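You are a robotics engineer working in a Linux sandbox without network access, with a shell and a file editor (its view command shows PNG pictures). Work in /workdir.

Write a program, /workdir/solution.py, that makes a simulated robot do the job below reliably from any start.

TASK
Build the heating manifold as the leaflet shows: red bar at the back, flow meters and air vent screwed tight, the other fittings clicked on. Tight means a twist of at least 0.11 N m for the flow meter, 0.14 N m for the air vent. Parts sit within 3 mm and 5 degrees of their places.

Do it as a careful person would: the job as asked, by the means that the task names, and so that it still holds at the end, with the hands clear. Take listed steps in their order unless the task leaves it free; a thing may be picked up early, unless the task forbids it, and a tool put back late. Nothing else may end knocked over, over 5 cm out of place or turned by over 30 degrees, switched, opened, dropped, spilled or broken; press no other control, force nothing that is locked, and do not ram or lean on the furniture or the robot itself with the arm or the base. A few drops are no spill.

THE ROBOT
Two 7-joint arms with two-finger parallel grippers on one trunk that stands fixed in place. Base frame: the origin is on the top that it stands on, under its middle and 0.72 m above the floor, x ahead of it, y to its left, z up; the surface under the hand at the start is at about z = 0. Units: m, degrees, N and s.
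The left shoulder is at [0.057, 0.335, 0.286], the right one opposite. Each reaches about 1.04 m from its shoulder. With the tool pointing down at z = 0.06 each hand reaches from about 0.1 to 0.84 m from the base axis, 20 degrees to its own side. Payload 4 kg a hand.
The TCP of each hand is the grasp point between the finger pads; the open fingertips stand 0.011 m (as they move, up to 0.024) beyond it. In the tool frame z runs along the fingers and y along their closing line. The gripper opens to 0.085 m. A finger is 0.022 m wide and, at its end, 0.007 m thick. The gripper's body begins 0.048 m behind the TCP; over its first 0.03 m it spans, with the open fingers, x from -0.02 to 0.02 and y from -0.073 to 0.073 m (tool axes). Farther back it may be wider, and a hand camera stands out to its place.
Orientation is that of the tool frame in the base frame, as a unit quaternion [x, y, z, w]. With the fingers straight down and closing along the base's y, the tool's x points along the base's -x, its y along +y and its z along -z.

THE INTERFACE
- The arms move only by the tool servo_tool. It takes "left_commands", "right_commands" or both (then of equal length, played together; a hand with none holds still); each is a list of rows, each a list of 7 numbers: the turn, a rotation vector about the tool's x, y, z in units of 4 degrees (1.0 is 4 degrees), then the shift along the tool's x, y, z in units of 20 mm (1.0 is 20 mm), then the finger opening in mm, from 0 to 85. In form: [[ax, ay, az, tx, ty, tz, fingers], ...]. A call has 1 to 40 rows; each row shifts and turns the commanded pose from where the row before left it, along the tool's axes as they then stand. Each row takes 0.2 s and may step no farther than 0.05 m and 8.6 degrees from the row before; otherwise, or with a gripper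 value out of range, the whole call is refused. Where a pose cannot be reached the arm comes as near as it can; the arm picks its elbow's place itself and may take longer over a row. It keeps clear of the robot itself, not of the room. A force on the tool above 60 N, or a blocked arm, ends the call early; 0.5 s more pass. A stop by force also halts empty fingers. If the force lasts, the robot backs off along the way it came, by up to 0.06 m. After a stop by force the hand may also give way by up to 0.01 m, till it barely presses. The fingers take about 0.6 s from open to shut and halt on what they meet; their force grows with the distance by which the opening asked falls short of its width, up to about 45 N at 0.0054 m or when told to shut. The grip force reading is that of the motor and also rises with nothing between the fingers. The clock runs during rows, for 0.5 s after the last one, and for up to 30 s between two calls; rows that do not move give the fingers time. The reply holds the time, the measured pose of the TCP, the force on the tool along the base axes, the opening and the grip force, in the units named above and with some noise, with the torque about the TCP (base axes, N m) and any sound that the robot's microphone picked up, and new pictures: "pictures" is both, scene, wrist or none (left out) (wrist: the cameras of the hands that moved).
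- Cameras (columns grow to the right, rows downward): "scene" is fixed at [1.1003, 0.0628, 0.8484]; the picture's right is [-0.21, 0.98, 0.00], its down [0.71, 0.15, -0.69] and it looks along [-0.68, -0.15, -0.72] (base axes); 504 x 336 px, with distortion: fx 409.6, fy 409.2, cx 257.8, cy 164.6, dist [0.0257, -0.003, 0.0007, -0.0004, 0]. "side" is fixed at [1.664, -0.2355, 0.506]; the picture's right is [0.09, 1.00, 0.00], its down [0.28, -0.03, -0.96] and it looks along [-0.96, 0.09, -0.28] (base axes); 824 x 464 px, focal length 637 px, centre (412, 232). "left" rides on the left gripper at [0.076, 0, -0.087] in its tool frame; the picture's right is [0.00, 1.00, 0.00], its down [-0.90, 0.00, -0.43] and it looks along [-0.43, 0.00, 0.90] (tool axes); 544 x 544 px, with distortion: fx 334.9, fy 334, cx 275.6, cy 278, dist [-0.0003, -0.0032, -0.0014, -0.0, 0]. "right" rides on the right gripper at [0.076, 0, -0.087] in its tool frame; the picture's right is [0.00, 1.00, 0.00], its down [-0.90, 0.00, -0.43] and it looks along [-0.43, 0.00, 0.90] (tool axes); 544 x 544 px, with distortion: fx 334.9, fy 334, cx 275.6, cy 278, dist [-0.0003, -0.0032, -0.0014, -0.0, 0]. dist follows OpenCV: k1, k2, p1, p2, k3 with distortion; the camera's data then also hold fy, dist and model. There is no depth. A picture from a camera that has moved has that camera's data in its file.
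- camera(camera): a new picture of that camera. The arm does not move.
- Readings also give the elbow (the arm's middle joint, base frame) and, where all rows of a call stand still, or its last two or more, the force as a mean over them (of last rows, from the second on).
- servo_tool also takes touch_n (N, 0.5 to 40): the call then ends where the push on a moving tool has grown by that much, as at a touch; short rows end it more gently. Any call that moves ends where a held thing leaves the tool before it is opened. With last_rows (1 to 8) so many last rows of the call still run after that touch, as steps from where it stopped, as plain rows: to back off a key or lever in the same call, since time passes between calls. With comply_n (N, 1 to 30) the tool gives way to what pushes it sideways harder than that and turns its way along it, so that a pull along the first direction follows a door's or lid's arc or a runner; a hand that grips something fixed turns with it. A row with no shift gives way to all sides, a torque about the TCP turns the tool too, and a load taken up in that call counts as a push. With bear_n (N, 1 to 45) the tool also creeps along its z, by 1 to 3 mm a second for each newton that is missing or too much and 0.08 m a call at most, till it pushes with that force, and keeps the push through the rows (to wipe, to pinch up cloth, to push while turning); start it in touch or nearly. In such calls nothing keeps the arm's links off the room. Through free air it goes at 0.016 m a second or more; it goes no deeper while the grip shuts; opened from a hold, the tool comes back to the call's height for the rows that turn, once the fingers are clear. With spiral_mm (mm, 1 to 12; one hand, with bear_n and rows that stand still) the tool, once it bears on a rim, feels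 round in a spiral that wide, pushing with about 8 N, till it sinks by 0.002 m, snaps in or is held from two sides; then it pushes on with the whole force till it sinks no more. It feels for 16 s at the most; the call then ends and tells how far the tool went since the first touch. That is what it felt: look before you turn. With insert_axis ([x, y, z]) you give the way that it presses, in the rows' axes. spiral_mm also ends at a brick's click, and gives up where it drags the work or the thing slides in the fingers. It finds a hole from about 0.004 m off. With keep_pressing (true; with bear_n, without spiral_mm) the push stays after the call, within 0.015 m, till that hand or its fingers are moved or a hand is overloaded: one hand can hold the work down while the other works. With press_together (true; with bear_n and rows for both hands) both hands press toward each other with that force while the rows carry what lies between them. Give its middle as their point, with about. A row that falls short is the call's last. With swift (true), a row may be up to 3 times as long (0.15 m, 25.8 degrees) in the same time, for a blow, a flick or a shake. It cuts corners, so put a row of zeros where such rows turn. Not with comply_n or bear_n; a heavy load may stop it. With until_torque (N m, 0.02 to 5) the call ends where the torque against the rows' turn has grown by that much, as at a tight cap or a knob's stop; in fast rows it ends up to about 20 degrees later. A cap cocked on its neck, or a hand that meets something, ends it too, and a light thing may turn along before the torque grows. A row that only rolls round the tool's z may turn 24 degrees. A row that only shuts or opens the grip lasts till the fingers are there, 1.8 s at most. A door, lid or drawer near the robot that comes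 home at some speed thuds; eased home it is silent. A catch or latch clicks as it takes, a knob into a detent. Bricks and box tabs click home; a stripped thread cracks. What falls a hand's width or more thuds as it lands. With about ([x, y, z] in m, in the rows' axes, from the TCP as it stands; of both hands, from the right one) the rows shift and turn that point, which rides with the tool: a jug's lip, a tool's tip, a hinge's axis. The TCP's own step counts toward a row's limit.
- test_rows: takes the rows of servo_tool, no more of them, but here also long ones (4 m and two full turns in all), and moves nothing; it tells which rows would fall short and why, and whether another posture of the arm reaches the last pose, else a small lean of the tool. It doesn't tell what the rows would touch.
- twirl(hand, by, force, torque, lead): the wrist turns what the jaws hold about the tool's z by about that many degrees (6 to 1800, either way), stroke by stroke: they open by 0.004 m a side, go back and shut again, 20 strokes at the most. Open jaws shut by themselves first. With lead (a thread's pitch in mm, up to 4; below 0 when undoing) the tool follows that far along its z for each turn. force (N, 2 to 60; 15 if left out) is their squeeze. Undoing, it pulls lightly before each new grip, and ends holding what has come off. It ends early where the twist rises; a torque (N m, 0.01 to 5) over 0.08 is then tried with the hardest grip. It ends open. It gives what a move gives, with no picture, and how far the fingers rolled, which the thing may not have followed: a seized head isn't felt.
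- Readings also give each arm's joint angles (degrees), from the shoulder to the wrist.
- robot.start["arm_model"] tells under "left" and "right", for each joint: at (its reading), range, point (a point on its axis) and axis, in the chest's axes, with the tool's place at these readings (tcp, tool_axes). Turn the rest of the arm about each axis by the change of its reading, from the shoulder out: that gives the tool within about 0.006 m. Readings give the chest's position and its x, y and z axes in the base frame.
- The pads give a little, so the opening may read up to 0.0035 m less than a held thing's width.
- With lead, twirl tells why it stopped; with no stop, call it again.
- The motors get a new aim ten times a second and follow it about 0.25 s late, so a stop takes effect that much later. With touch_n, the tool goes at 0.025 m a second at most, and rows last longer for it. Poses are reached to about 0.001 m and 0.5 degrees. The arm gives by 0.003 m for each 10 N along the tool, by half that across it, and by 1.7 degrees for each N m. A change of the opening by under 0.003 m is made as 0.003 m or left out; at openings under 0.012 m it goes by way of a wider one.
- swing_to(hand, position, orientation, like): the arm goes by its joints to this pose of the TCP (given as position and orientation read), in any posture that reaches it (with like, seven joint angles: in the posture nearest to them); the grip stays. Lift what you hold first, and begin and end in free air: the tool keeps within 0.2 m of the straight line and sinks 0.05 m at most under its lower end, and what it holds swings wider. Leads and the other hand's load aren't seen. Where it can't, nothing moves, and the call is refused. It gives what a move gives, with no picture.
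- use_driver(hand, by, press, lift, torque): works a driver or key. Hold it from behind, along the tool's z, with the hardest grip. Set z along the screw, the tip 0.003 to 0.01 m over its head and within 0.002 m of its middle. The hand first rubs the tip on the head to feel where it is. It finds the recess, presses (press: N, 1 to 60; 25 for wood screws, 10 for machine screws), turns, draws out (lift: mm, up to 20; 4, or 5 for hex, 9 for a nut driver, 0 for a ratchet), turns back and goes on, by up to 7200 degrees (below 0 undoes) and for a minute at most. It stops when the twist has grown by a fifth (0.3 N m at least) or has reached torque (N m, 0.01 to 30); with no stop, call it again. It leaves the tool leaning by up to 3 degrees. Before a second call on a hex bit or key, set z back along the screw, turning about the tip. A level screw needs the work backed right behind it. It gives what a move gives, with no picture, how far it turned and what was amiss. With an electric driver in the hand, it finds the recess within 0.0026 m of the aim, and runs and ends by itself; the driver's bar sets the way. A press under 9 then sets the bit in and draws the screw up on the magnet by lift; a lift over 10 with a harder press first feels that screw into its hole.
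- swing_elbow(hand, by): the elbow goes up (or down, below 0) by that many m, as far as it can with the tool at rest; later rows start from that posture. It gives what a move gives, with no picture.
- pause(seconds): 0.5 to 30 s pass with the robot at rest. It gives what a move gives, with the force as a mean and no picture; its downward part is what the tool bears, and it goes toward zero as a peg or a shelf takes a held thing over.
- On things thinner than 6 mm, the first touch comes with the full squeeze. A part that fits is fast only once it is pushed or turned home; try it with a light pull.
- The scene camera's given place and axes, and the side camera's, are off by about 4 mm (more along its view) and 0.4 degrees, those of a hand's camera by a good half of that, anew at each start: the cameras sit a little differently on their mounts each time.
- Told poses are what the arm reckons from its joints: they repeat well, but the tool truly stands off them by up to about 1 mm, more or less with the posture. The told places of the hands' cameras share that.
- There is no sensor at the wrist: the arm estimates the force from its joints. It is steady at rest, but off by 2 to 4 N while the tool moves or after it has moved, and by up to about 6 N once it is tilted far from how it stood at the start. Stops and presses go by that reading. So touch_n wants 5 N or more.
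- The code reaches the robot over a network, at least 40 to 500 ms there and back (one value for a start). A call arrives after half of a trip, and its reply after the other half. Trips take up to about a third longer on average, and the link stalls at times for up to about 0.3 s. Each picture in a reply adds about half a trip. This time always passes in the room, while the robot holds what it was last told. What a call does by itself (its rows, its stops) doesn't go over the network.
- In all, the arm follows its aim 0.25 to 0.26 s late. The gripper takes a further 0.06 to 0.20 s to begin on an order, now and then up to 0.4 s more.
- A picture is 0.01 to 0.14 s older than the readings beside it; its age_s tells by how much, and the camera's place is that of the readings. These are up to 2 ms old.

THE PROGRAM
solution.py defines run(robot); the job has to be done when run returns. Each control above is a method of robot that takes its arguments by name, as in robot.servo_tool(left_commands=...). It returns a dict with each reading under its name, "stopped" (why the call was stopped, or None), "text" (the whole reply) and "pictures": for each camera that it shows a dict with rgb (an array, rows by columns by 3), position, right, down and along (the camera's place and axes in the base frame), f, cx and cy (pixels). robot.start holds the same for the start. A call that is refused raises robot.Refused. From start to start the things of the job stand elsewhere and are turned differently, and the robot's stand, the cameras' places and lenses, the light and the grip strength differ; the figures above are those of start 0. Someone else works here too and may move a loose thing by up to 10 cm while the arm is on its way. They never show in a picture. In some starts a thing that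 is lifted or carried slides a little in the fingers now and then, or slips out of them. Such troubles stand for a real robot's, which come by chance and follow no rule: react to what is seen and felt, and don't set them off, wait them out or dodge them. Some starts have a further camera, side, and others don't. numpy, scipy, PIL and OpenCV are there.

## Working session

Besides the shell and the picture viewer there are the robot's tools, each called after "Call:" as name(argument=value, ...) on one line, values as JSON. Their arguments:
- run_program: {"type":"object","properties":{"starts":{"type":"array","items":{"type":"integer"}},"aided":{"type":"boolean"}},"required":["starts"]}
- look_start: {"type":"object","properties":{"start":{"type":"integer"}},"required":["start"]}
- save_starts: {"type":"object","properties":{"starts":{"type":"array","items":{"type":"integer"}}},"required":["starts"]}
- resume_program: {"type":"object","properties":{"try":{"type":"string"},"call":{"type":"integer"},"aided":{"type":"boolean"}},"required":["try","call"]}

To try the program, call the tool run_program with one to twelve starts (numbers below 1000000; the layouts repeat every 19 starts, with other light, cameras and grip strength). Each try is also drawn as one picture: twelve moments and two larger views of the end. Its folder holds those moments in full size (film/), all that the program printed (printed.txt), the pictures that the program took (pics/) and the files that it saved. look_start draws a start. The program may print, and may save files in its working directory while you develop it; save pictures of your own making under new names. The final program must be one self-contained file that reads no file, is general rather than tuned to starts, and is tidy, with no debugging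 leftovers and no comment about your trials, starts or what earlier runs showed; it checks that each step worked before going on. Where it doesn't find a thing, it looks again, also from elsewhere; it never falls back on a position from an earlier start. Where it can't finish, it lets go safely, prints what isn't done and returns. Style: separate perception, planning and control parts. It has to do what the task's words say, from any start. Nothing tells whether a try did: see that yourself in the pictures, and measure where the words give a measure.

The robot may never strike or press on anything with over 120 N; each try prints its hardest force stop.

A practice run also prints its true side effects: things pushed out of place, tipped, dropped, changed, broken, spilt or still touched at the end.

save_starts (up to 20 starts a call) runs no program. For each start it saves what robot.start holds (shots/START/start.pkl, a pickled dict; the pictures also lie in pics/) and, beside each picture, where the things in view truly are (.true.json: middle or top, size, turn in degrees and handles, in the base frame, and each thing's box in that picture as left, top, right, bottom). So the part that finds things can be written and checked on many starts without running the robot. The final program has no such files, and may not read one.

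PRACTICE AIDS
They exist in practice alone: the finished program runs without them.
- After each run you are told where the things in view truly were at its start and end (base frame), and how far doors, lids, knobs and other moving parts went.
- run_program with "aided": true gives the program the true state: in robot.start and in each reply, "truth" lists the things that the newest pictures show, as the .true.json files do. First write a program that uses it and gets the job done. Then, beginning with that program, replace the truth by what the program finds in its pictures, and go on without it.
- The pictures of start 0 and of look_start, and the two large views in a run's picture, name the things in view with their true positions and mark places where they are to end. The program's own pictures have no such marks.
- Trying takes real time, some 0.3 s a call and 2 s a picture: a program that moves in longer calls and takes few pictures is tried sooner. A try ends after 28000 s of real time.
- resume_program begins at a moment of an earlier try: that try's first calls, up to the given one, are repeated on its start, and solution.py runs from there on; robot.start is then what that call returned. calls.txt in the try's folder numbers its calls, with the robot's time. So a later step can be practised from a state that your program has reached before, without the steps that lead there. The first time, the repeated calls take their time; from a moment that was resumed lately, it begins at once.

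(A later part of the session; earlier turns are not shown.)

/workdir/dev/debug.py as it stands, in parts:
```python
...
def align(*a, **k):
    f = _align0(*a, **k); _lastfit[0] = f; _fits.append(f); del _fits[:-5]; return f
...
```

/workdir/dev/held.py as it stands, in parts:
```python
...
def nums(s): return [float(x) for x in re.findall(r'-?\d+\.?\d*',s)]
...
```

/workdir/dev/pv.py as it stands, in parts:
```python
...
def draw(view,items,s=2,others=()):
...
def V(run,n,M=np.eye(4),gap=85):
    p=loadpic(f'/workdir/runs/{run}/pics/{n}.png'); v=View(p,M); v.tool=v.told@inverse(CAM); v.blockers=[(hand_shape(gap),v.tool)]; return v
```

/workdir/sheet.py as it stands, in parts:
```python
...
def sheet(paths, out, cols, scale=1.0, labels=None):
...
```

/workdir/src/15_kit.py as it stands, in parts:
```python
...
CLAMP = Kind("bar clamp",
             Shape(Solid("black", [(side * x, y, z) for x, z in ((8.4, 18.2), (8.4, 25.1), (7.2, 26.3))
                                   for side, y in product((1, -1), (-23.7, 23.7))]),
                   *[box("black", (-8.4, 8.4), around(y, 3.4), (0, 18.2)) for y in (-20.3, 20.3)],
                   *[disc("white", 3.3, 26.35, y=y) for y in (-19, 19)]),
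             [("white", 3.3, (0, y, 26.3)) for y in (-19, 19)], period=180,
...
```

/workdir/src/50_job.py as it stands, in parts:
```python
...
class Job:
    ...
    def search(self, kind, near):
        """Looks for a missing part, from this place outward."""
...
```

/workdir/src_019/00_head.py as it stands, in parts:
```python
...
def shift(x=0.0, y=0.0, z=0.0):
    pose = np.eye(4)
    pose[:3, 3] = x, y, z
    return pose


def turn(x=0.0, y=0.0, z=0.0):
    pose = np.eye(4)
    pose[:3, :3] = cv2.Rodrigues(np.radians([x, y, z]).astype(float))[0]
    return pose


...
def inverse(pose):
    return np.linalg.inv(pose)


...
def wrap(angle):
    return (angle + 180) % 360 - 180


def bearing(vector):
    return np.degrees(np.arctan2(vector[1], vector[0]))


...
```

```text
start 14: the program ran to its end; ended at 1487 s after 471 calls; force stops 0; side effects: none; picture: runs/020_start14/film.png
truly, at the start (base frame, m): flow bar middle [0.573, 0.14, 0.056], turned 90.0 degrees; return bar middle [0.645, 0.14, 0.056], turned 90.0 degrees; bar clamp middle [0.56, -0.1, 0.031], turned 90.0 degrees; bar clamp middle [0.56, -0.148, 0.031], turned 90.0 degrees; bar clamp middle [0.56, -0.196, 0.031], turned 90.0 degrees; bar clamp middle [0.56, -0.244, 0.031], turned 90.0 degrees; flow meter middle [0.405, 0.39, 0.052], turned 90.0 degrees; valve actuator middle [0.403, -0.095, 0.044], turned 90.0 degrees; flow meter middle [0.405, 0.452, 0.052], turned 90.0 degrees; valve actuator middle [0.403, -0.17, 0.044], turned 90.0 degrees; flow meter middle [0.405, 0.514, 0.052], turned 90.0 degrees; valve actuator middle [0.478, -0.095, 0.044], turned 90.0 degrees; flow meter middle [0.473, 0.39, 0.052], turned 90.0 degrees; valve actuator middle [0.478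, -0.17, 0.044], turned 90.0 degrees; dial thermometer middle [0.57, 0.395, 0.033], turned 90.0 degrees; red valve handle middle [0.64, -0.115, 0.028], turned 90.0 degrees
truly, at the end (base frame, m): flow bar middle [0.404, 0.141, 0.066], turned 90.0 degrees; return bar middle [0.488, 0.14, 0.066], turned 90.0 degrees; bar clamp middle [0.488, 0.284, 0.076], turned -90.0 degrees; bar clamp middle [0.404, 0.284, 0.076], turned -90.0 degrees; bar clamp middle [0.488, 0.062, 0.076], turned -90.0 degrees; bar clamp middle [0.404, 0.062, 0.076], turned 91.0 degrees; flow meter middle [0.404, 0.149, 0.113], turned 92.0 degrees; valve actuator middle [0.488, 0.247, 0.106], turned 91.0 degrees; flow meter middle [0.404, 0.199, 0.113], turned 91.0 degrees; valve actuator middle [0.488, 0.197, 0.106], turned 91.0 degrees; flow meter middle [0.404, 0.249, 0.113], turned 87.0 degrees; valve actuator middle [0.488, 0.147, 0.106], turned 90.0 degrees; flow meter middle [0.404, 0.099, 0.113], turned 92.0 degrees; valve actuator middle [0.488, 0.097, 0.106], turned 91.0 degrees; dial thermometer middle [0.489, 0.022, 0.094], turned 90.0 degrees; red valve handle middle [0.405, -0.017, 0.1], turned 90.0 degrees
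  85 -10  55  64] heard: snap
    r t1470 5r  (-187.0,-53.3,116.9|-179.2|-0.3,0.2) F[ 1.1  3.  16.7] g16.0 q[ 44  40  13  85 -10  55  63] 
    r t1471 4r  (-186.9,-53.3,117.1|-179.2|-0.2,0.2) F[3.2 0.6 8.2] g16.0 q[ 44  40  13  85 -10  55  63] 
    r t1472 3r  (-186.9,-53.3,117.1|-179.2|-0.1,0.2) F[2.6 0.8 5.1] g16.0 q[ 44  40  13  85 -10  56  63] 
    r t1474 1r  (-186.9,-53.3,117.1|-179.2|-0.1,0.2) F[ 1.1 -0.8 -0.1] g28.0 q[ 44  40  13  85 -10  55  63] 
    r t1476 6r  (-189.0,-52.2,145.4|-179.6|0.1,-0.1) F[-0.  -1.6 -0.2] g28.0 q[44 38 13 83 -9 60 62] 
    r t1477 1r pictures (-189.0,-52.1,145.4|-179.6|0.1,-0.1) F[-0.  -1.6 -0.2] g28.0 q[44 38 13 83 -9 60 62] 
  LOC blue valve handle (-186.6,-52.5,89.9|1.0|-0.0,-0.0) d[ 1.1 -0.2 -0.1] s0.62
    r t1480 13r  (-350.2,-89.6,259.7|179.9|-0.0,-0.0) F[ 0.9 -1.5  0.2] g28.0 q[28 27 16 81 -7 73 79] 
    r t1487 32r  (-772.3,53.6,386.1|121.4|0.1,-0.4) F[ 0.8 -1.1 -0.4] g28.0 q[-11  17  41  75 -11  92  83] 
                                                                                                                                                                                                                                                                                                                                                                                                                                                                                                                                                                                                                                                                                                                                                                                                                                                                                                                                                                                                                                                                                                                                                                                                                                                                                                                                                                                                                                                                                           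                                                                 
END t1487 real 2359 cpu 24 open 0

start 30: the program ran to its end; ended at 1434 s after 458 calls; force stops 0; side effects: none; picture: runs/020_start30/film.png
truly, at the start (base frame, m): flow bar middle [0.447, 0.01, 0.056], turned 135.0 degrees; return bar middle [0.498, 0.06, 0.056], turned 135.0 degrees; bar clamp middle [0.608, -0.17, 0.031], turned 135.0 degrees; bar clamp middle [0.642, -0.204, 0.031], turned 135.0 degrees; bar clamp middle [0.676, -0.238, 0.031], turned 135.0 degrees; bar clamp middle [0.71, -0.272, 0.031], turned 135.0 degrees; flow meter middle [0.152, 0.067, 0.052], turned 135.0 degrees; valve actuator middle [0.494, -0.277, 0.044], turned 135.0 degrees; flow meter middle [0.108, 0.111, 0.052], turned 135.0 degrees; valve actuator middle [0.547, -0.33, 0.044], turned 135.0 degrees; flow meter middle [0.064, 0.155, 0.052], turned 135.0 degrees; valve actuator middle [0.547, -0.224, 0.044], turned 135.0 degrees; flow meter middle [0.2, 0.115, 0.052], turned 135.0 degrees; valve actuator middle [0.6, -0.277, 0.044], turned 135.0 degrees; dial thermometer middle [0.265, 0.187, 0.033], turned 135.0 degrees; red valve handle middle [0.675, -0.124, 0.028], turned 135.0 degrees
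truly, at the end (base frame, m): flow bar middle [0.328, -0.111, 0.066], turned 135.0 degrees; return bar middle [0.387, -0.05, 0.066], turned 135.0 degrees; bar clamp middle [0.286, 0.051, 0.076], turned -45.0 degrees; bar clamp middle [0.226, -0.009, 0.076], turned -45.0 degrees; bar clamp middle [0.443, -0.106, 0.076], turned -45.0 degrees; bar clamp middle [0.383, -0.166, 0.076], turned 135.0 degrees; flow meter middle [0.323, -0.106, 0.113], turned 147.0 degrees; valve actuator middle [0.31, 0.026, 0.106], turned 135.0 degrees; flow meter middle [0.288, -0.07, 0.113], turned 129.0 degrees; valve actuator middle [0.346, -0.01, 0.106], turned 135.0 degrees; flow meter middle [0.252, -0.035, 0.113], turned 128.0 degrees; valve actuator middle [0.382, -0.045, 0.106], turned 135.0 degrees; flow meter middle [0.359, -0.141, 0.113], turned 137.0 degrees; valve actuator middle [0.417, -0.08, 0.106], turned 135.0 degrees; dial thermometer middle [0.47, -0.133, 0.094], turned 135.0 degrees; red valve handle middle [0.441, -0.223, 0.1], turned 135.0 degrees
 -16  50 -51] 
    r t1415 6r  (-196.3,-48.8,117.5|-0.2|0.4,0.2) F[ 3.4  7.9 33.7] g15.9 q[ 36  35  23  98 -17  50 -51] heard: snap
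    r t1416 5r  (-196.3,-48.8,117.5|-0.2|0.5,0.1) F[ 0.7  2.3 13.2] g15.9 q[ 36  35  23  98 -16  50 -51] 
    r t1418 4r  (-196.2,-48.7,117.7|-0.2|0.5,0.1) F[1.1 0.9 5.5] g15.9 q[ 36  35  23  98 -16  50 -51] 
    r t1419 1r  (-196.2,-48.7,117.6|-0.2|0.5,0.1) F[ 0.1 -1.2 -0.7] g28.1 q[ 36  35  23  98 -16  50 -51] 
    r t1421 6r  (-195.0,-48.1,144.3|-0.2|0.0,-0.1) F[-0.8 -0.1  1. ] g28.1 q[ 36  33  24  96 -15  54 -52] 
    r t1422 1r pictures (-195.0,-48.1,144.2|-0.2|0.0,-0.1) F[-0.7 -0.   0.9] g28.1 q[ 36  33  24  96 -15  54 -52] 
  LOC blue valve handle (-196.1,-47.5,90.0|-0.2|-0.0,0.0) d[-0.7  0.  -0. ] s0.77
    r t1426 14r  (-0.2,-88.6,260.6|0.3|-0.3,-0.1) F[-2.4 -1.3  0. ] g28.1 q[ 60  25  22  85 -10  72 -81] 
    r t1434 40r  (-423.2,349.6,386.5|-85.5|0.4,0.1) F[-0.6 -0.4 -0.3] g28.1 q[  1  21  64  77 -19  93 -71] 
                                                                                                                                                                                                                                                                                                                                                                                                                                                                                                                                                                                                                                                                                                                                                                                                                                                                                                                                                                                                                                                                                                                                                                                                                                                                                                                                                                                                                                                                                                                                                            
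END t1434 real 2291 cpu 23 open 0
```

```bash
cd /workdir; for d in runs/020_*; do echo "--- $d"; grep -E "MISHAP|SLID|spiral|CAL" $d/printed.txt | sed 's/q\[[^]]*\]//' | cut -c1-165; done
```

```text
--- runs/020_start1
  CAL [0.57, 2.39, -1.57] [-0.03, 0.13, -0.23] (-3.3,-10.0,18.0|-0.2|-0.0,0.0) s0.85
  CAL [-0.49, 0.75, -0.95] [-0.07, -0.01, 0.05] (-3.4,-8.7,18.0|-0.4|-0.0,0.0) s0.86
  HELD bar clamp SLID (68.6,32.9,103.6|-0.6|-0.2,0.2) d[-0.  -0.5  1.1] rot[-0. -0.  0.] err[-0.3 -0.7 -0.2] tilt 0 s 0.18 0.45
  HELD bar clamp SLID (108.6,34.7,84.2|-0.7|-0.3,0.1) d[ 0.  -1.9 -0.6] rot[-0.  0. -0.] err[0.1 1.4 0.4] tilt 1 s 0.45 0.77
  HELD bar clamp SLID (67.6,-51.1,103.4|-0.8|-0.4,-0.3) d[-0.  -0.9  1.8] rot[-0. -0.  0.] err[-0.  -0.7 -1.4] tilt 1 s 0.08 0.43
  HELD bar clamp SLID (108.3,-49.8,84.6|-0.8|0.1,-0.1) d[ 0.  -1.7 -0.6] rot[-0.  0.  0.] err[-0.2  1.  -0.2] tilt 0 s 0.43 0.81
  HELD bar clamp SLID (-153.6,-48.8,103.6|-0.7|0.0,-0.1) d[ 0.  -0.6  0.9] rot[-0. -0.  0.] err[ 0.2 -0.6 -0.2] tilt 0 s 0.26 0.43
  HELD bar clamp SLID (-113.7,-48.7,84.5|-0.5|-0.1,0.3) d[ 0.  -2.1 -0.2] rot[-0.  0.  0.] err[ 0.4  1.3 -0.3] tilt 0 s 0.46 0.77
  HELD dial thermometer SLID (-152.9,-50.8,100.4|-0.5|0.0,-0.1) d[ 0.   0.2 -1.1] rot[-0. -0.  0.] err[0.2 0.9 0.4] tilt 1 s 0.46 0.63
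--- runs/020_start10
  CAL [1.42, -0.39, 0.65] [-0.15, 0.12, -0.0] (-11.0,-0.5,18.0|-0.2|-0.0,-0.0) s0.84
  CAL [-0.5, 0.66, -1.1] [-0.0, 0.21, 0.25] (-11.6,0.9,18.0|-0.4|-0.0,-0.0) s0.90
  HELD bar clamp SLID (-162.2,44.6,106.6|-0.3|0.0,-0.1) d[ 0.3 -1.8 -1.3] rot[ 0.  0. -0.] err[0.7 1.7 1.8] tilt 0 s 0.33 0.79
  HELD bar clamp SLID (-162.9,-37.0,105.8|-0.8|-0.1,0.3) d[ 0.  -1.7 -1.1] rot[-0.  0. -0.] err[1.  1.6 2. ] tilt 0 s 0.20 0.84
--- runs/020_start12
  CAL [2.3, -0.9, 0.45] [-0.17, 0.01, -0.26] (-3.3,-5.8,18.0|0.1|-0.0,-0.0) s0.88
  CAL [-1.98, 0.49, 1.16] [-0.09, 0.14, 0.08] (-3.4,-4.8,18.0|-0.0|-0.0,-0.0) s0.88
!! MISHAP the right arm was stopped: stopped in row 6 (right hand): the held thing left the tool; the commanded pose is now the measured one t239
  HELD bar clamp SLID (68.1,-45.3,105.1|-0.1|0.2,0.1) d[-0.  -1.8 -0.5] rot[ 0.  0. -0.] err[1.1 0.7 0.3] tilt 0 s 0.41 0.64
  HELD bar clamp SLID (-155.3,38.8,107.1|-0.1|-0.3,0.0) d[ 0.3 -1.8 -1.3] rot[ 0.  0. -0.] err[0.3 0.5 2.3] tilt 0 s 0.26 0.75
!! MISHAP the right arm was stopped: stopped in row 7 (right hand): the held thing left the tool; the commanded pose is now the measured one t1309
--- runs/020_start13
  CAL [-1.41, -2.14, 1.28] [-0.18, -0.0, -0.06] (-7.0,0.5,18.0|-0.1|-0.0,-0.0) s0.89
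  CAL [-1.34, -0.78, 1.0] [-0.32, 0.06, 0.23] (-8.2,0.1,18.0|-0.2|0.0,-0.0) s0.91
  HELD bar clamp SLID (62.5,42.8,106.8|-0.4|-0.1,-0.0) d[-0.  -0.7 -2.6] rot[ 0.  0. -0.] err[1.3 0.5 3. ] tilt 0 s 0.13 0.69
  HELD bar clamp SLID (103.1,41.3,64.7|-0.4|-0.4,-0.0) d[ 0.  -0.1 -6.4] rot[ 0.  0. -0.] err[ 1.4 -0.2  1.9] tilt 0 s 0.20 0.52
    r t309 2r bear_n,spiral_mm,insert_axis (102.9,39.7,82.3|-179.3|0.8,-4.2) F[-4.9 -3.7  6. ] g47.9  the right tool went since the first touch: [0.0011, 0.0005, 0.0
  HELD bar clamp SLID (103.3,41.9,66.0|0.2|0.8,-4.4) d[-0.  -0.3 -2.7] rot[-0.  0.  0.] err[2.6 0.1 3.2] tilt 3 s 0.14 0.51
!! MISHAP the bar clamp did not click t351
  HELD bar clamp SLID (62.8,41.4,104.6|-0.6|0.1,0.1) d[-0.  -1.5 -1.7] rot[ 0.  0. -0.] err[ 0.8 -0.1  1.8] tilt 0 s 0.10 0.70
!! MISHAP the bar clamp met something above its seat t410
!! MISHAP the bar clamp met something above its seat t418
!! MISHAP the bar clamp met something above its seat t427
!! MISHAP the bar clamp met something above its seat t435
!! MISHAP gave up on the bar clamp at x = 111 mm on the flow bar t435
--- runs/020_start14
  CAL [-0.36, -0.91, -3.14] [-0.15, 0.22, -0.02] (3.6,-9.4,18.0|0.0|0.0,-0.0) s0.90
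  CAL [0.31, -0.74, 1.57] [-0.11, -0.01, -0.1] (5.3,-8.9,18.0|-0.1|-0.0,-0.0) s0.85
  HELD bar clamp SLID (74.3,-52.3,103.6|0.1|0.2,-0.3) d[-0.   0.9 -0.8] rot[ 0.  0. -0.] err[ 0.7 -0.8  0.8] tilt 1 s 0.68 0.82
  HELD bar clamp SLID (-148.3,-49.1,102.8|0.4|-0.2,0.2) d[-0.  -1.7  2.2] rot[-0. -0.  0.] err[ 0.  -0.1 -2. ] tilt 0 s 0.15 0.81
--- runs/020_start3
  CAL [1.51, -0.21, -3.34] [-0.09, 0.1, -0.21] (-11.7,-8.9,18.0|-0.1|-0.0,-0.0) s0.82
  CAL [-0.29, 1.05, 0.19] [-0.3, 0.08, -0.01] (-10.4,-9.0,18.0|-0.0|-0.0,-0.0) s0.87
!! MISHAP the right arm was stopped: stopped in row 6 (right hand): the held thing left the tool; the commanded pose is now the measured one t235
  HELD bar clamp SLID (60.5,-50.3,101.6|0.2|-0.2,-0.1) d[-0.   0.   3.6] rot[ 0. -0.  0.] err[-0.9 -0.2 -3.2] tilt 0 s 0.15 0.61
    r t383 2r bear_n,spiral_mm,insert_axis (98.2,-50.9,89.7|178.7|0.0,0.3) F[ 0.1  1.6 -0.3] g47.9  the right tool went since the first touch: [0.0011, -0.0027, 0.00
  HELD bar clamp SLID (-160.0,30.6,100.9|-0.6|0.1,0.1) d[-0.8  0.6  3.8] rot[ 0.  0. -0.] err[-0.2  0.4 -3.9] tilt 0 s 0.22 0.56
    r t436 2r bear_n,spiral_mm,insert_axis (-126.7,33.1,90.1|179.9|-12.2,0.1) F[1.7 1.4 1.4] g47.9  the right tool went since the first touch: [0.0011, -0.0025, -0.0
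  HELD bar clamp SLID (-161.3,-50.1,100.1|0.2|-0.1,0.5) d[-0.   0.7  2.6] rot[-0. -0.  0.] err[-0.6 -0.4 -2.7] tilt 1 s 0.13 0.66
    r t491 2r bear_n,spiral_mm,insert_axis (-123.7,-50.5,90.5|179.9|-0.0,0.1) F[-0.7 -0.6  0.8] g47.9  the right tool went since the first touch: [0.002, -0.0029, 0.
  HELD dial thermometer SLID (-120.6,32.2,158.0|-0.0|0.0,0.0) d[ 0.  -0.1 -1.1] rot[0. 0. 0.] err[-331.   166.7  138. ] tilt 0 s 0.48 0.64
--- runs/020_start30
  CAL [2.71, 0.32, -1.08] [-0.07, 0.18, 0.08] (-3.0,-4.9,18.0|-0.2|-0.0,-0.0) s0.90
  CAL [-0.72, 0.73, 0.44] [-0.07, -0.03, 0.11] (-4.9,-3.9,18.0|-0.1|-0.0,0.0) s0.88
  HELD bar clamp SLID (66.3,37.8,105.0|-0.5|0.1,0.1) d[ 0.  -1.  -0.6] rot[ 0.  0. -0.] err[2.  0.3 3.2] tilt 0 s 0.51 0.62
  HELD bar clamp SLID (66.3,-44.3,105.7|-0.1|0.2,0.2) d[-0.  -1.3 -2.2] rot[-0.  0. -0.] err[1.9 0.2 2.9] tilt 0 s 0.13 0.62
  HELD bar clamp SLID (-156.1,-44.6,106.5|0.0|-0.1,0.5) d[ 0.   0.4 -2.6] rot[ 0.  0. -0.] err[ 1.6 -2.4  2.7] tilt 0 s 0.14 0.41
    r t398 2r bear_n,spiral_mm,insert_axis (-113.9,-46.2,90.9|-179.7|-0.3,0.6) F[0.2 1.1 2.8] g48.1  the right tool went since the first touch: [0.0002, 0.002, -0.01
--- runs/020_start5
  CAL [-0.26, 2.39, -3.81] [-0.16, 0.06, -0.06] (9.8,2.7,18.0|0.3|-0.0,-0.0) s0.86
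  CAL [-0.6, -0.59, -1.65] [-0.16, 0.03, -0.01] (10.8,0.6,18.0|-0.0|-0.0,-0.0) s0.81
  HELD bar clamp SLID (121.7,42.4,83.0|0.2|-0.4,0.1) d[-0.   0.9  1.3] rot[ 0.  0. -0.] err[-0.2  0.1 -0.8] tilt 0 s 0.14 0.43
  HELD bar clamp SLID (121.2,42.1,83.9|0.2|0.3,-0.2) d[-0.   1.2 -0. ] rot[ 0.  0. -0.] err[ 0.1 -1.  -0.9] tilt 0 s 0.81 0.81
  HELD bar clamp SLID (81.0,-41.3,103.8|-0.1|-0.3,0.0) d[-0.   0.8  1.3] rot[ 0. -0.  0.] err[-0.9  0.7 -1. ] tilt 0 s 0.13 0.45
  HELD bar clamp SLID (121.8,-41.6,83.7|0.4|0.3,0.2) d[0. 1. 0.] rot[ 0.  0. -0.] err[-0.3 -0.4 -1.1] tilt 0 s 0.70 0.76
  HELD bar clamp SLID (-141.4,43.1,108.1|0.1|0.1,-0.2) d[ 0.7 -0.1  3.2] rot[-0.  0.  0.] err[-0.1 -1.   0.3] tilt 0 s 0.22 0.87
  HELD bar clamp SLID (-139.4,-42.6,103.5|-0.4|-0.1,0.2) d[-0.   1.6  0.6] rot[ 0. -0. -0.] err[ 0.  -0.3 -0.3] tilt 0 s 0.45 0.87
  HELD flow meter SLID (-105.0,42.5,102.9|-0.0|-0.0,0.0) d[ 0.  -0.1  1.4] rot[-0.  0.  0.] err[ 0.2 -1.  -1. ] tilt 0 s 0.51 0.61
  HELD dial thermometer SLID (-138.3,-42.9,100.2|0.0|0.1,-0.2) d[ 0.  -0.2 -1. ] rot[-0. -0. -0.] err[ 1.2 -0.7  0.2] tilt 1 s 0.35 0.50
--- runs/020_start6
  CAL [1.81, 1.26, -1.76] [-0.16, 0.48, -0.33] (5.5,-5.3,18.0|0.2|0.0,0.0) s0.88
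  CAL [-2.3, 1.32, -4.27] [-0.0, 0.11, 0.09] (5.7,-3.2,18.0|-0.0|0.0,0.0) s0.83
  HELD bar clamp SLID (75.8,-46.8,103.4|0.5|-0.1,0.2) d[-0.   0.3  1.5] rot[ 0. -0.  0.] err[-0.4 -1.6 -1.4] tilt 0 s 0.23 0.80
--- runs/020_start7
  CAL [-1.56, 1.79, -6.45] [0.08, 0.37, -0.14] (-1.3,-4.1,18.0|0.1|0.0,-0.0) s0.83
  CAL [0.14, -1.32, -2.21] [-0.32, 0.09, -0.02] (-2.1,-7.1,18.0|-0.2|0.0,-0.0) s0.81
  HELD bar clamp SLID (70.1,-51.8,105.6|-0.7|0.1,0.4) d[ 0.   1.1 -2.2] rot[-0.  0.  0.] err[ 0.9 -0.3  2.8] tilt 0 s 0.12 0.68
  HELD bar clamp SLID (-152.0,-48.9,107.6|-0.5|0.1,-0.3) d[-0.   0.8 -2.4] rot[-0.  0.  0.] err[ 0.8 -0.5  2.8] tilt 1 s 0.08 0.68
!! MISHAP the flow bar is not where it was t1382
!! MISHAP the flow bar is not where it was t1386
!! MISHAP the flow bar is not where it was t1390
--- runs/020_start8
  CAL [-1.53, -1.94, -1.82] [0.15, -0.17, -0.1] (1.5,-1.2,18.0|0.3|-0.0,-0.0) s0.85
  CAL [-1.48, -0.78, -2.13] [-0.03, -0.04, -0.08] (2.7,-0.2,18.0|0.3|-0.0,-0.0) s0.84
  HELD bar clamp SLID (-149.8,39.1,102.1|0.2|0.2,0.0) d[ 0.  -0.6  2.3] rot[ 0. -0. -0.] err[-1.3  0.6 -1.7] tilt 0 s 0.16 0.81
  HELD bar clamp SLID (-149.7,-43.3,101.8|0.0|0.2,-0.2) d[ 0.  -0.5  2.6] rot[ 0. -0.  0.] err[-1.3  0.2 -2. ] tilt 0 s 0.14 0.81
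    r t453 2r bear_n,spiral_mm,insert_axis (-104.3,-44.8,88.7|-179.9|-0.2,-0.4) F[-2.1  6.9  8.4] g48.0  the right tool went since the first touch: [0.0014, 0.0025, 
!! MISHAP the bar clamp did not click t489
!! MISHAP no bar clamp can be reached t564
!! MISHAP no bar clamp can be reached t564
!! MISHAP no bar clamp can be reached t564
!! MISHAP no bar clamp can be reached t564
!! MISHAP gave up on the bar clamp at x = -111 mm on the return bar t564
--- runs/020_start9
  CAL [0.97, 1.86, -1.2] [-0.2, -0.17, 0.1] (6.7,-4.6,18.0|-0.4|0.0,0.0) s0.90
  CAL [-1.53, -0.62, 0.74] [-0.19, -0.02, 0.09] (6.3,-2.8,18.0|-0.1|-0.0,0.0) s0.90
  HELD return bar SLID (6.2,-43.9,103.7|-0.2|-0.2,-0.2) d[-0.  -0.1  7.4] rot[-0. -0. -0.] err[-0.9  1.4 -0.4] tilt 0 s 0.16 0.38 0.43
  HELD bar clamp SLID (117.9,-42.6,84.7|-0.5|0.2,-0.3) d[-0.  -2.3 -0. ] rot[-0. -0.  0.] err[-0.5  0.8 -0.1] tilt 0 s 0.41 0.82
  HELD bar clamp SLID (-145.3,-42.9,105.5|-0.5|-0.1,-0.3) d[-0.  -0.8  0.8] rot[-0. -0.  0.] err[-0.  -0.9 -0.3] tilt 0 s 0.25 0.43
  HELD flow meter SLID (-107.6,40.9,102.2|-0.4|-0.1,0.1) d[0.  0.  1.4] rot[0. 0. 0.] err[-0.7  1.1 -1.7] tilt 0 s 0.51 0.61
    r t1126 2r bear_n,spiral_mm,insert_axis (-20.6,-45.9,122.8|-0.9|-0.6,0.8) F[ 4.7 -5.7  6.7] g39.9  the right tool went since the first touch: [0.0011, -0.0031, 0
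!! MISHAP the valve actuator does not sit in its place t1140
!! MISHAP the valve actuator is nowhere to be seen t1205
  HELD valve actuator SLID (19.7,-47.7,116.8|-0.4|-0.7,0.1) d[  6.8   0.1 -11.6] rot[ 0.  -0.5  0. ] err[-9.9  1.2 11.3] tilt 50 s 0.16 0.16 0.41
!! MISHAP the return bar is not where it was t1223
!! MISHAP the return bar is not where it was t1227
!! MISHAP the valve actuator met something above its seat t1235
!! MISHAP gave up on the valve actuator at x = -25 mm on the return bar t1235
```

```bash
cd /workdir; sed -n '/== bar clamp at x = 111 mm on the flow/,$p' runs/020_start13/printed.txt | sed 's/q\[[^]]*\]//' | cut -c1-190 | head -75
```

```text
== bar clamp at x = 111 mm on the flow bar t238.5 real 306
  PLAN right part(-329.8,-113.8,18.0|179.7|-0.0,0.0) tool(-329.8,-113.8,44.2|-0.3|-0.0,0.0) place yaw 0 cost 9
    r t240 1r  (-32.9,-41.6,125.7|179.8|0.1,0.0) F[-0.5 -0.5 -0.5] g64.2  
    r t246 29r  (-330.5,-113.4,113.5|-0.7|-0.2,-0.1) F[-0.4  0.7 -0.6] g64.2  
    r t247 1r pictures (-330.5,-113.3,113.7|-0.7|-0.1,-0.0) F[-0.6  0.7 -0.6] g64.2  
  LOC bar clamp (-330.1,-113.9,18.0|179.7|-0.0,0.0) d[-0.3 -0.1 -0. ] s0.89 err[-1.3  0.5  0.2] tilt 0
    r t251 17r touch_n (-330.4,-113.5,43.2|-0.2|-0.2,-0.1) F[0.2 0.5 1.2] g64.2  
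    r t252 1r pictures (-330.5,-113.6,43.6|-0.2|-0.1,-0.0) F[0.3 0.4 1.1] g64.2  
  LOC bar clamp (-330.0,-113.9,17.8|179.7|-0.0,0.0) d[ 0.1 -0.  -0.2] s0.88 err[-1.2  0.5 -0. ] tilt 0
    r t254 1r  (-330.5,-113.6,43.6|-0.2|-0.1,-0.0) F[0.1 0.5 0.9] g47.9  
    r t255 1r pictures (-330.5,-113.6,43.6|-0.2|-0.1,-0.0) F[0.1 0.5 0.9] g47.9  
  GRIP bar clamp (-330.2,-113.1,18.0|179.7|-0.0,0.0) d[-0.3  0.8 -0. ] s0.82 err[-2.2  0.6  0.2] tilt 0
    r t262 35r  (62.9,42.5,129.8|179.8|-0.0,-0.0) F[0.  0.1 0.1] g47.9  
    r t263 1r pictures (62.7,42.5,129.8|179.7|-0.0,-0.0) F[-0.1  0.3  0. ] g47.9  
  HELD bar clamp SLID (62.5,42.8,106.8|-0.4|-0.1,-0.0) d[-0.  -0.7 -2.6] rot[ 0.  0. -0.] err[1.3 0.5 3. ] tilt 0 s 0.13 0.69
  LOC flow bar (-8.4,41.7,46.4|-0.3|0.0,-0.0) d[-0.2 -0.2  0.4] s0.83 err[-0.7  0.1  0.4] tilt 0
    r t265 6r  (102.9,41.4,127.8|179.7|0.3,0.1) F[-1.1  0.1 -0.3] g47.9  
    r t267 7r touch_n (103.1,41.2,106.8|-179.7|0.3,0.1) F[-1.4  0.  -0.5] g47.9  
    r t268 1r pictures (103.0,41.1,106.9|-179.7|0.3,0.1) F[-1.3  0.1 -0.7] g47.9  
  HELD bar clamp  (102.7,41.4,83.9|0.2|0.2,0.1) d[-0.  -0.1 -0. ] rot[-0.  0. -0.] err[1.2 0.  3.1] tilt 0 s 0.72 0.73
    r t272 15r touch_n (102.4,40.8,88.0|179.7|-0.1,-0.0) F[-0.7 -0.6  0.7] g47.9  stopped in row 14 (right hand): TOUCH; 
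    r t273 6r  (102.6,40.5,87.9|179.8|-0.0,0.1) F[-1.1  1.1  6.9] g47.9  
    r t275 6r  (102.7,40.3,87.8|179.8|0.1,0.0) F[-1.2  2.3 13.6] g47.9  
    r t277 6r  (102.7,40.1,87.7|179.8|0.1,0.0) F[-1.3  2.4 19.2] g47.9  
    r t279 6r  (102.9,40.0,87.7|179.8|0.2,0.1) F[-4.   5.3 31.6] g47.9  
    r t281 6r  (103.0,40.0,87.6|179.8|0.2,0.1) F[-3.9  6.3 37.2] g47.9  
    r t282 5r  (103.1,39.9,87.4|179.8|0.2,0.2) F[-3.7  7.3 41.8] g47.9  
    r t284 4r  (103.0,39.7,86.2|179.8|0.2,0.2) F[-4.3  7.3 42.1] g47.9  
    r t285 4r  (103.2,39.6,84.4|179.8|0.2,0.1) F[-4.   6.9 42.3] g47.9  
    r t287 4r  (103.4,39.8,83.4|179.8|0.2,0.1) F[-3.9  7.2 42.2] g47.9  
    r t288 4r  (103.4,40.6,81.0|179.8|0.0,-0.4) F[-3.7  5.9 40. ] g47.9  
    r t290 6r  (103.2,40.6,81.0|179.8|-0.1,-0.4) F[-1.   0.6 15.6] g47.9  
    r t291 4r  (103.2,40.7,81.2|179.7|-0.3,-0.1) F[0.8 0.4 0.6] g47.9  
    r t292 1r pictures (103.2,40.8,81.3|179.7|-0.3,0.0) F[ 1.8 -0.6 -1.3] g47.9  
  HELD bar clamp SLID (103.1,41.3,64.7|-0.4|-0.4,-0.0) d[ 0.  -0.1 -6.4] rot[ 0.  0. -0.] err[ 1.4 -0.2  1.9] tilt 0 s 0.20 0.52
    r t309 2r bear_n,spiral_mm,insert_axis (102.9,39.7,82.3|-179.3|0.8,-4.2) F[-4.9 -3.7  6. ] g47.9  the right tool went since the first touch: [0.0011, 0.0005, 0.0009]
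    r t311 6r  (103.0,39.8,82.2|-179.4|0.8,-4.0) F[-5.2 -1.6 12.9] g47.9  
    r t313 6r  (102.9,39.8,81.6|-179.4|0.8,-3.6) F[-5.9  1.5 21.9] g47.9  
    r t315 6r  (103.1,39.8,81.4|-179.3|0.7,-3.8) F[-6.4  2.1 26.7] g47.9  
    r t317 6r  (103.6,40.0,79.7|-179.4|1.1,-4.5) F[-6.7  2.6 31.3] g48.3  
    r t318 6r  (103.7,39.9,79.5|-179.5|1.1,-4.6) F[-6.6  4.  39.6] g48.3  
    r t320 4r  (103.7,39.9,79.4|-179.5|1.0,-4.8) F[-6.8  4.2 42. ] g48.3  
    r t321 4r  (103.7,39.8,79.3|-179.5|0.9,-4.9) F[-7.5  5.1 46.8] g48.3  
    r t323 6r  (103.7,39.9,79.5|-179.6|0.9,-4.7) F[-4.  -3.1 14.6] g48.3  
    r t325 4r  (103.7,40.0,79.7|-179.7|0.9,-4.5) F[-2.8 -5.7  2.7] g47.9  
    r t325 1r pictures (103.7,40.1,79.8|-179.7|0.9,-4.3) F[-2.6 -5.2  3.2] g47.9  
  HELD bar clamp SLID (103.3,41.9,66.0|0.2|0.8,-4.4) d[-0.  -0.3 -2.7] rot[-0.  0.  0.] err[2.6 0.1 3.2] tilt 3 s 0.14 0.51
    r t327 1r  (103.7,40.2,79.8|-179.8|0.9,-4.1) F[-0.5 -0.2  0.4] g60.4  
    r t329 5r  (106.3,39.1,124.1|-178.7|1.0,-5.0) F[-0.4 -0.1 -0.7] g60.4  
    r t330 1r  (106.3,39.1,123.9|-178.7|1.0,-5.0) F[-0.1 -0.1 -0.6] g0.0  
    r t333 14r touch_n (103.8,38.6,112.2|-179.6|0.5,-4.2) F[-0.6 -0.8  0.6] g0.0  stopped in row 12 (right hand): TOUCH; 
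    r t335 6r  (103.8,38.6,112.0|-179.7|0.6,-4.1) F[-1.3  0.7  6.9] g0.0  
    r t337 6r  (103.9,38.5,111.9|-179.6|0.7,-4.2) F[-2.1  3.8 14.6] g0.0  
    r t339 6r  (103.9,38.3,111.9|-179.6|0.6,-4.2) F[-1.8  6.6 21.5] g0.0  
    r t341 6r  (104.0,38.3,111.8|-179.6|0.7,-4.2) F[-2.1  8.2 28.7] g0.0  
    r t343 6r  (104.1,38.2,111.7|-179.6|0.8,-4.1) F[-2.8 10.3 38.1] g0.0  
    r t344 6r  (104.2,38.2,111.5|-179.6|0.8,-4.1) F[-3.4 11.9 45.1] g0.0  
    r t346 5r  (104.3,38.1,111.5|-179.6|0.8,-4.1) F[-4.1 12.7 49.6] g0.0  
    r t348 4r  (104.4,38.1,111.5|-179.7|0.9,-3.9) F[-3.9 12.5 53.9] g0.0  
    r t350 7r  (104.3,37.8,111.8|-179.6|0.7,-4.3) F[-0.8  5.5 17.5] g0.0  
    r t351 4r  (104.1,37.8,112.0|-179.6|0.4,-4.2) F[0.8 1.2 5.2] g0.0  
!! MISHAP the bar clamp did not click t351
bar clamp at x = 111 mm on the flow bar: the bar clamp did not click
    r t352 1r  (104.4,37.9,112.8|-179.6|0.5,-4.2) F[0.  0.7 2.3] g11.8  
    r t354 6r  (103.9,37.6,140.2|-179.7|0.5,-4.2) F[-0.5 -0.1 -0.3] g12.2  
    r t356 1r  (103.9,37.6,140.0|-179.7|0.5,-4.2) F[-0.4 -0.2 -0.3] g84.7  
    r t358 9r  (103.7,41.7,220.1|179.9|0.3,-0.1) F[-0.6 -0.4 -0.4] g84.7  
    r t359 1r pictures (103.7,41.8,220.0|179.9|0.3,-0.2) F[-0.6 -0.2 -0.5] g84.7  
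  DET bar clamp 0.1s
    r t361 7r  (139.6,-20.2,220.6|179.9|0.0,0.3) F[-0.1 -0.1 -0.1] g84.7  
    r t362 1r pictures (139.6,-20.1,220.7|179.9|0.0,0.3) F[-0.2 -0.1  0. ] g84.7  
  DET bar clamp 0.3s
    r t365 10r  (10.4,-20.0,220.3|179.9|0.0,0.3) F[ 0.1  0.6 -0.8] g84.7  
    r t366 1r pictures (10.4,-20.0,220.3|179.9|0.0,0.3) F[ 0.1  0.6 -0.8] g84.7  
  DET bar clamp 0.4s
```

```bash
cd /workdir; cat >> dev/held.py <<'E'
def looks(run):
    """(picture name, time, following log lines) for every look"""
    L=open(f'/workdir/runs/{run}/printed.txt').read().split('\n')
    pics=sorted(os.path.basename(p)[:-4] for p in glob.glob(f'/workdir/runs/{run}/pics/*.png'))
    pics=[p for p in pics if not p.startswith('000') and ('left' in p or 'right' in p)]
    pics.sort(key=lambda p:int(p.split('_')[0]))
    out=[]; M={}; F=None
    for l in L:
        if 'DET plate' in l and F is None and 's (' in l:
            n=nums(l.split('s (')[1]); F=shift(n[0],n[1])@turn(z=n[3])
        if 'r pictures' in l: side=l.strip()[0]; out.append((pics[len(out)],float(re.search(r' t(\d+)',l).group(1)),side,float(re.search(r' g([\d.]+)',l).group(1))))
        if 'CAL' in l: n=nums(l); M[side]=shift(*n[:3])@turn(*n[3:6])
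    return out,M,F
def at(run,t):
    o,M,F=looks(run); p=min(o,key=lambda x:abs(x[1]-t)); v=V(run,p[0],M[p[2]],round(p[3])); v.F=F; v.name=p[0]; return v
def plain(v,s=1): return draw(v,[],s)
E
cat > dev/h3.py <<'E'
exec(open('/workdir/dev/held.py').read())
ims=[plain(at('020_start13',t),2)[330:800,250:850] for t in (252,255,263)]
o=[l for l in open('runs/020_start1/printed.txt') if 'GRIP bar clamp' in l or 'pictures' in l]
i=[k for k,l in enumerate(o) if 'GRIP' in l][0]
ims+=[plain(at('020_start1',float(re.search(r' t(\d+)',o[k]).group(1))),2)[330:800,250:850] for k in (i-2,i-1,i+1)]
sheet(ims,'v/a.png',3)
E
python dev/h3.py
```

```text
(no output)
```

View /workdir/v/a.png

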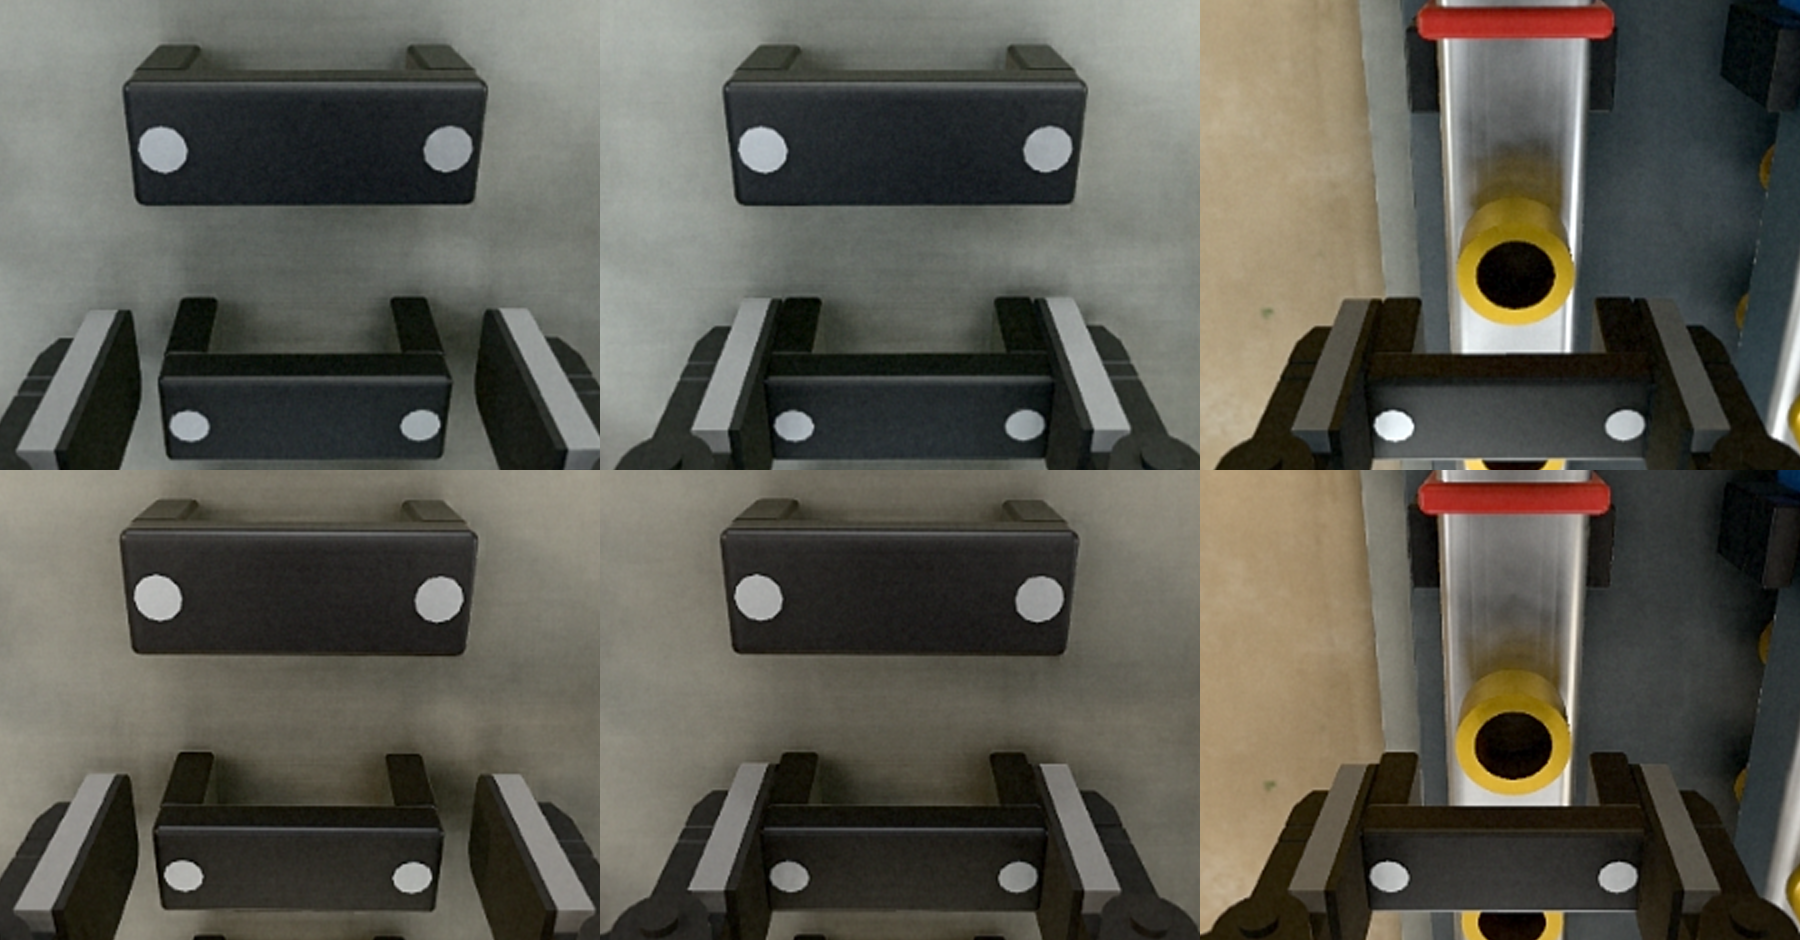

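```bash
cd /workdir; cat > dev/h4.py <<'E'
exec(open('/workdir/dev/held.py').read())
run='020_start13'
o,M,F=looks(run)
L=[l for l in open(f'runs/{run}/printed.txt') if 'r pictures' in l]
for (p,t,s,g),l in list(zip(o,L))[16:42]:
    n=nums(l[l.index('('):]); v=V(run,p)
    b=inverse(F)@v.tool
    print(p,t,n[:6],b[:3,3],round(wrap(bearing(b[:,1])-90),1), b[:3,3]-n[:3])
E
python dev/h4.py
```

```text
058_right 121.0 [-130.3, -50.1, 139.8, -144.5, -0.2, -0.1] [-131.17  -49.84  139.61] -144.5 [-0.87  0.26 -0.19]
061_right 126.0 [-339.1, -76.1, 260.3, -179.7, 0.1, -0.1] [-340.43  -75.77  260.42] -179.6 [-1.33  0.33  0.12]
064_right 134.0 [-130.7, -75.5, 260.0, -0.2, -0.2, -0.1] [-131.36  -75.    260.27] -0.1 [-0.66  0.5   0.27]
067_right 141.0 [290.4, -75.3, 258.1, 179.8, 0.5, -0.0] [288.94 -74.36 258.42] 179.9 [-1.46  0.94  0.32]
070_right 162.0 [-123.5, 41.5, 163.4, 179.8, -0.0, -0.0] [-124.87   41.91  163.73] 179.9 [-1.37  0.41  0.33]
072_right 166.0 [36.8, 42.3, 160.2, 179.8, -0.0, -0.0] [ 35.18  42.87 160.21] 179.9 [-1.62  0.57  0.01]
076_right 172.0 [-33.8, -127.5, 117.0, 179.9, -0.0, -0.0] [ -34.83 -127.01  117.3 ] 179.9 [-1.03  0.49  0.3 ]
078_right 176.0 [-32.5, -127.9, 70.1, 179.8, -0.0, -0.0] [ -33.91 -127.21   70.4 ] 179.9 [-1.41  0.69  0.3 ]
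081_right 180.0 [-34.2, -127.8, 69.4, -179.9, 0.0, 0.3] [ -35.1  -127.31   69.49] -179.9 [-0.9   0.49  0.09]
084_right 185.0 [-33.3, 41.2, 144.6, 179.8, -0.1, -0.0] [-34.91  41.98 144.56] 179.9 [-1.61  0.78 -0.04]
087_right 190.0 [-34.5, 40.2, 99.2, 179.8, 0.1, 0.6] [-35.97  41.    99.37] 179.9 [-1.47  0.8   0.17]
092_right 198.0 [-33.2, 42.2, 126.8, 179.9, -0.0, 0.1] [-34.33  43.24 127.07] -180.0 [-1.13  1.04  0.27]
095_right 203.0 [-123.5, -40.9, 160.2, -179.9, -0.0, 0.1] [-124.65  -40.26  160.17] -179.9 [-1.15  0.64 -0.03]
098_right 207.0 [36.5, -42.3, 160.3, 179.5, 0.0, 0.3] [ 35.02 -41.52 160.22] 179.5 [-1.48  0.78 -0.08]
101_right 212.0 [-33.4, -199.2, 117.0, 179.9, -0.1, -0.1] [ -34.81 -198.78  117.1 ] -180.0 [-1.41  0.42  0.1 ]
103_right 216.0 [-35.3, -200.3, 69.7, 179.9, -0.1, -0.1] [ -36.38 -199.64   69.81] -180.0 [-1.08  0.66  0.11]
107_right 220.0 [-33.9, -200.0, 69.4, 179.9, -0.0, 0.1] [ -35.17 -199.63   69.5 ] -180.0 [-1.27  0.37  0.1 ]
109_right 225.0 [-31.2, -41.8, 143.4, 179.8, 0.4, 0.0] [-32.58 -41.37 143.69] 179.9 [-1.38  0.43  0.29]
113_right 231.0 [-32.9, -42.5, 99.8, 179.9, -0.1, 0.5] [-34.22 -42.06 100.07] 180.0 [-1.32  0.44  0.27]
117_right 238.0 [-32.9, -41.6, 125.7, 179.8, 0.1, 0.0] [-34.53 -41.16 125.81] 179.8 [-1.63  0.44  0.11]
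121_right 247.0 [-330.5, -113.3, 113.7, -0.7, -0.1, -0.0] [-331.05 -112.94  113.6 ] -0.6 [-0.55  0.36 -0.1 ]
123_right 252.0 [-330.5, -113.6, 43.6, -0.2, -0.1, -0.0] [-330.93 -113.27   43.18] -0.1 [-0.43  0.33 -0.42]
125_right 255.0 [-330.5, -113.6, 43.6, -0.2, -0.1, -0.0] [-331.   -113.24   43.19] -0.1 [-0.5   0.36 -0.41]
128_right 263.0 [62.7, 42.5, 129.8, 179.7, -0.0, -0.0] [ 61.37  43.07 130.19] 179.7 [-1.33  0.57  0.39]
131_right 268.0 [103.0, 41.1, 106.9, -179.7, 0.3, 0.1] [101.7   41.73 107.16] -179.7 [-1.3   0.63  0.26]
146_right 292.0 [103.2, 40.8, 81.3, 179.7, -0.3, 0.0] [101.87  41.53  81.43] 179.8 [-1.33  0.73  0.13]
```

```bash
cd /workdir; cat > dev/h4.py <<'E'
exec(open('/workdir/dev/held.py').read())
run='020_start13'
a,b=at(run,255),at(run,263); F=a.F
p=F@shift(-330.2,-113.1,18.0)@turn(z=179.7)
fa=align(CLAMP.shape,p,[a],[3,3,0,0,0,1],reaches=(8,6,4,3)); print(fa.support,(inverse(F)@fa.pose)[:3,3])
q=b.told@inverse(a.told)@fa.pose
fb=align(CLAMP.shape,q,[b],[3,3,0,0,0,1]); print(fb.support,(inverse(F)@q)[:3,3],(inverse(F)@fb.pose)[:3,3])
for v in (a,b):
    print(open(f'runs/{run}/pics/{v.name}.json').read())
E
python dev/h4.py; grep -m2 "DET plate" runs/020_start13/printed.txt
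```

```text
0.8305015506482571 [-330.18 -113.38   18.  ]
0.8439102941447856 [ 60.59  43.28 105.  ] [ 60.72  43.23 105.  ]
{"position": [0.7676, -0.2604, 0.13], "right": [-0.7069, -0.7073, 0.0017], "down": [-0.6376, 0.6382, 0.4315], "along": [-0.3063, 0.3039, -0.9021], "f": 334.9, "cx": 275.6, "cy": 278.0, "fy": 334.0, "dist": [-0.0003, -0.0032, -0.0014, -0.0, 0], "model": "radial", "age_s": 0.033}
{"position": [0.2717, 0.0136, 0.2171], "right": [0.709, 0.7052, -0.0006], "down": [0.6367, -0.6399, 0.4303], "along": [0.3031, -0.3055, -0.9027], "f": 334.9, "cx": 275.6, "cy": 278.0, "fy": 334.0, "dist": [-0.0003, -0.0032, -0.0014, -0.0, 0], "model": "radial", "age_s": 0.026}
  DET plate 0.2s (399.2,-53.2,18.0|135.1|0.0,-0.0)
```

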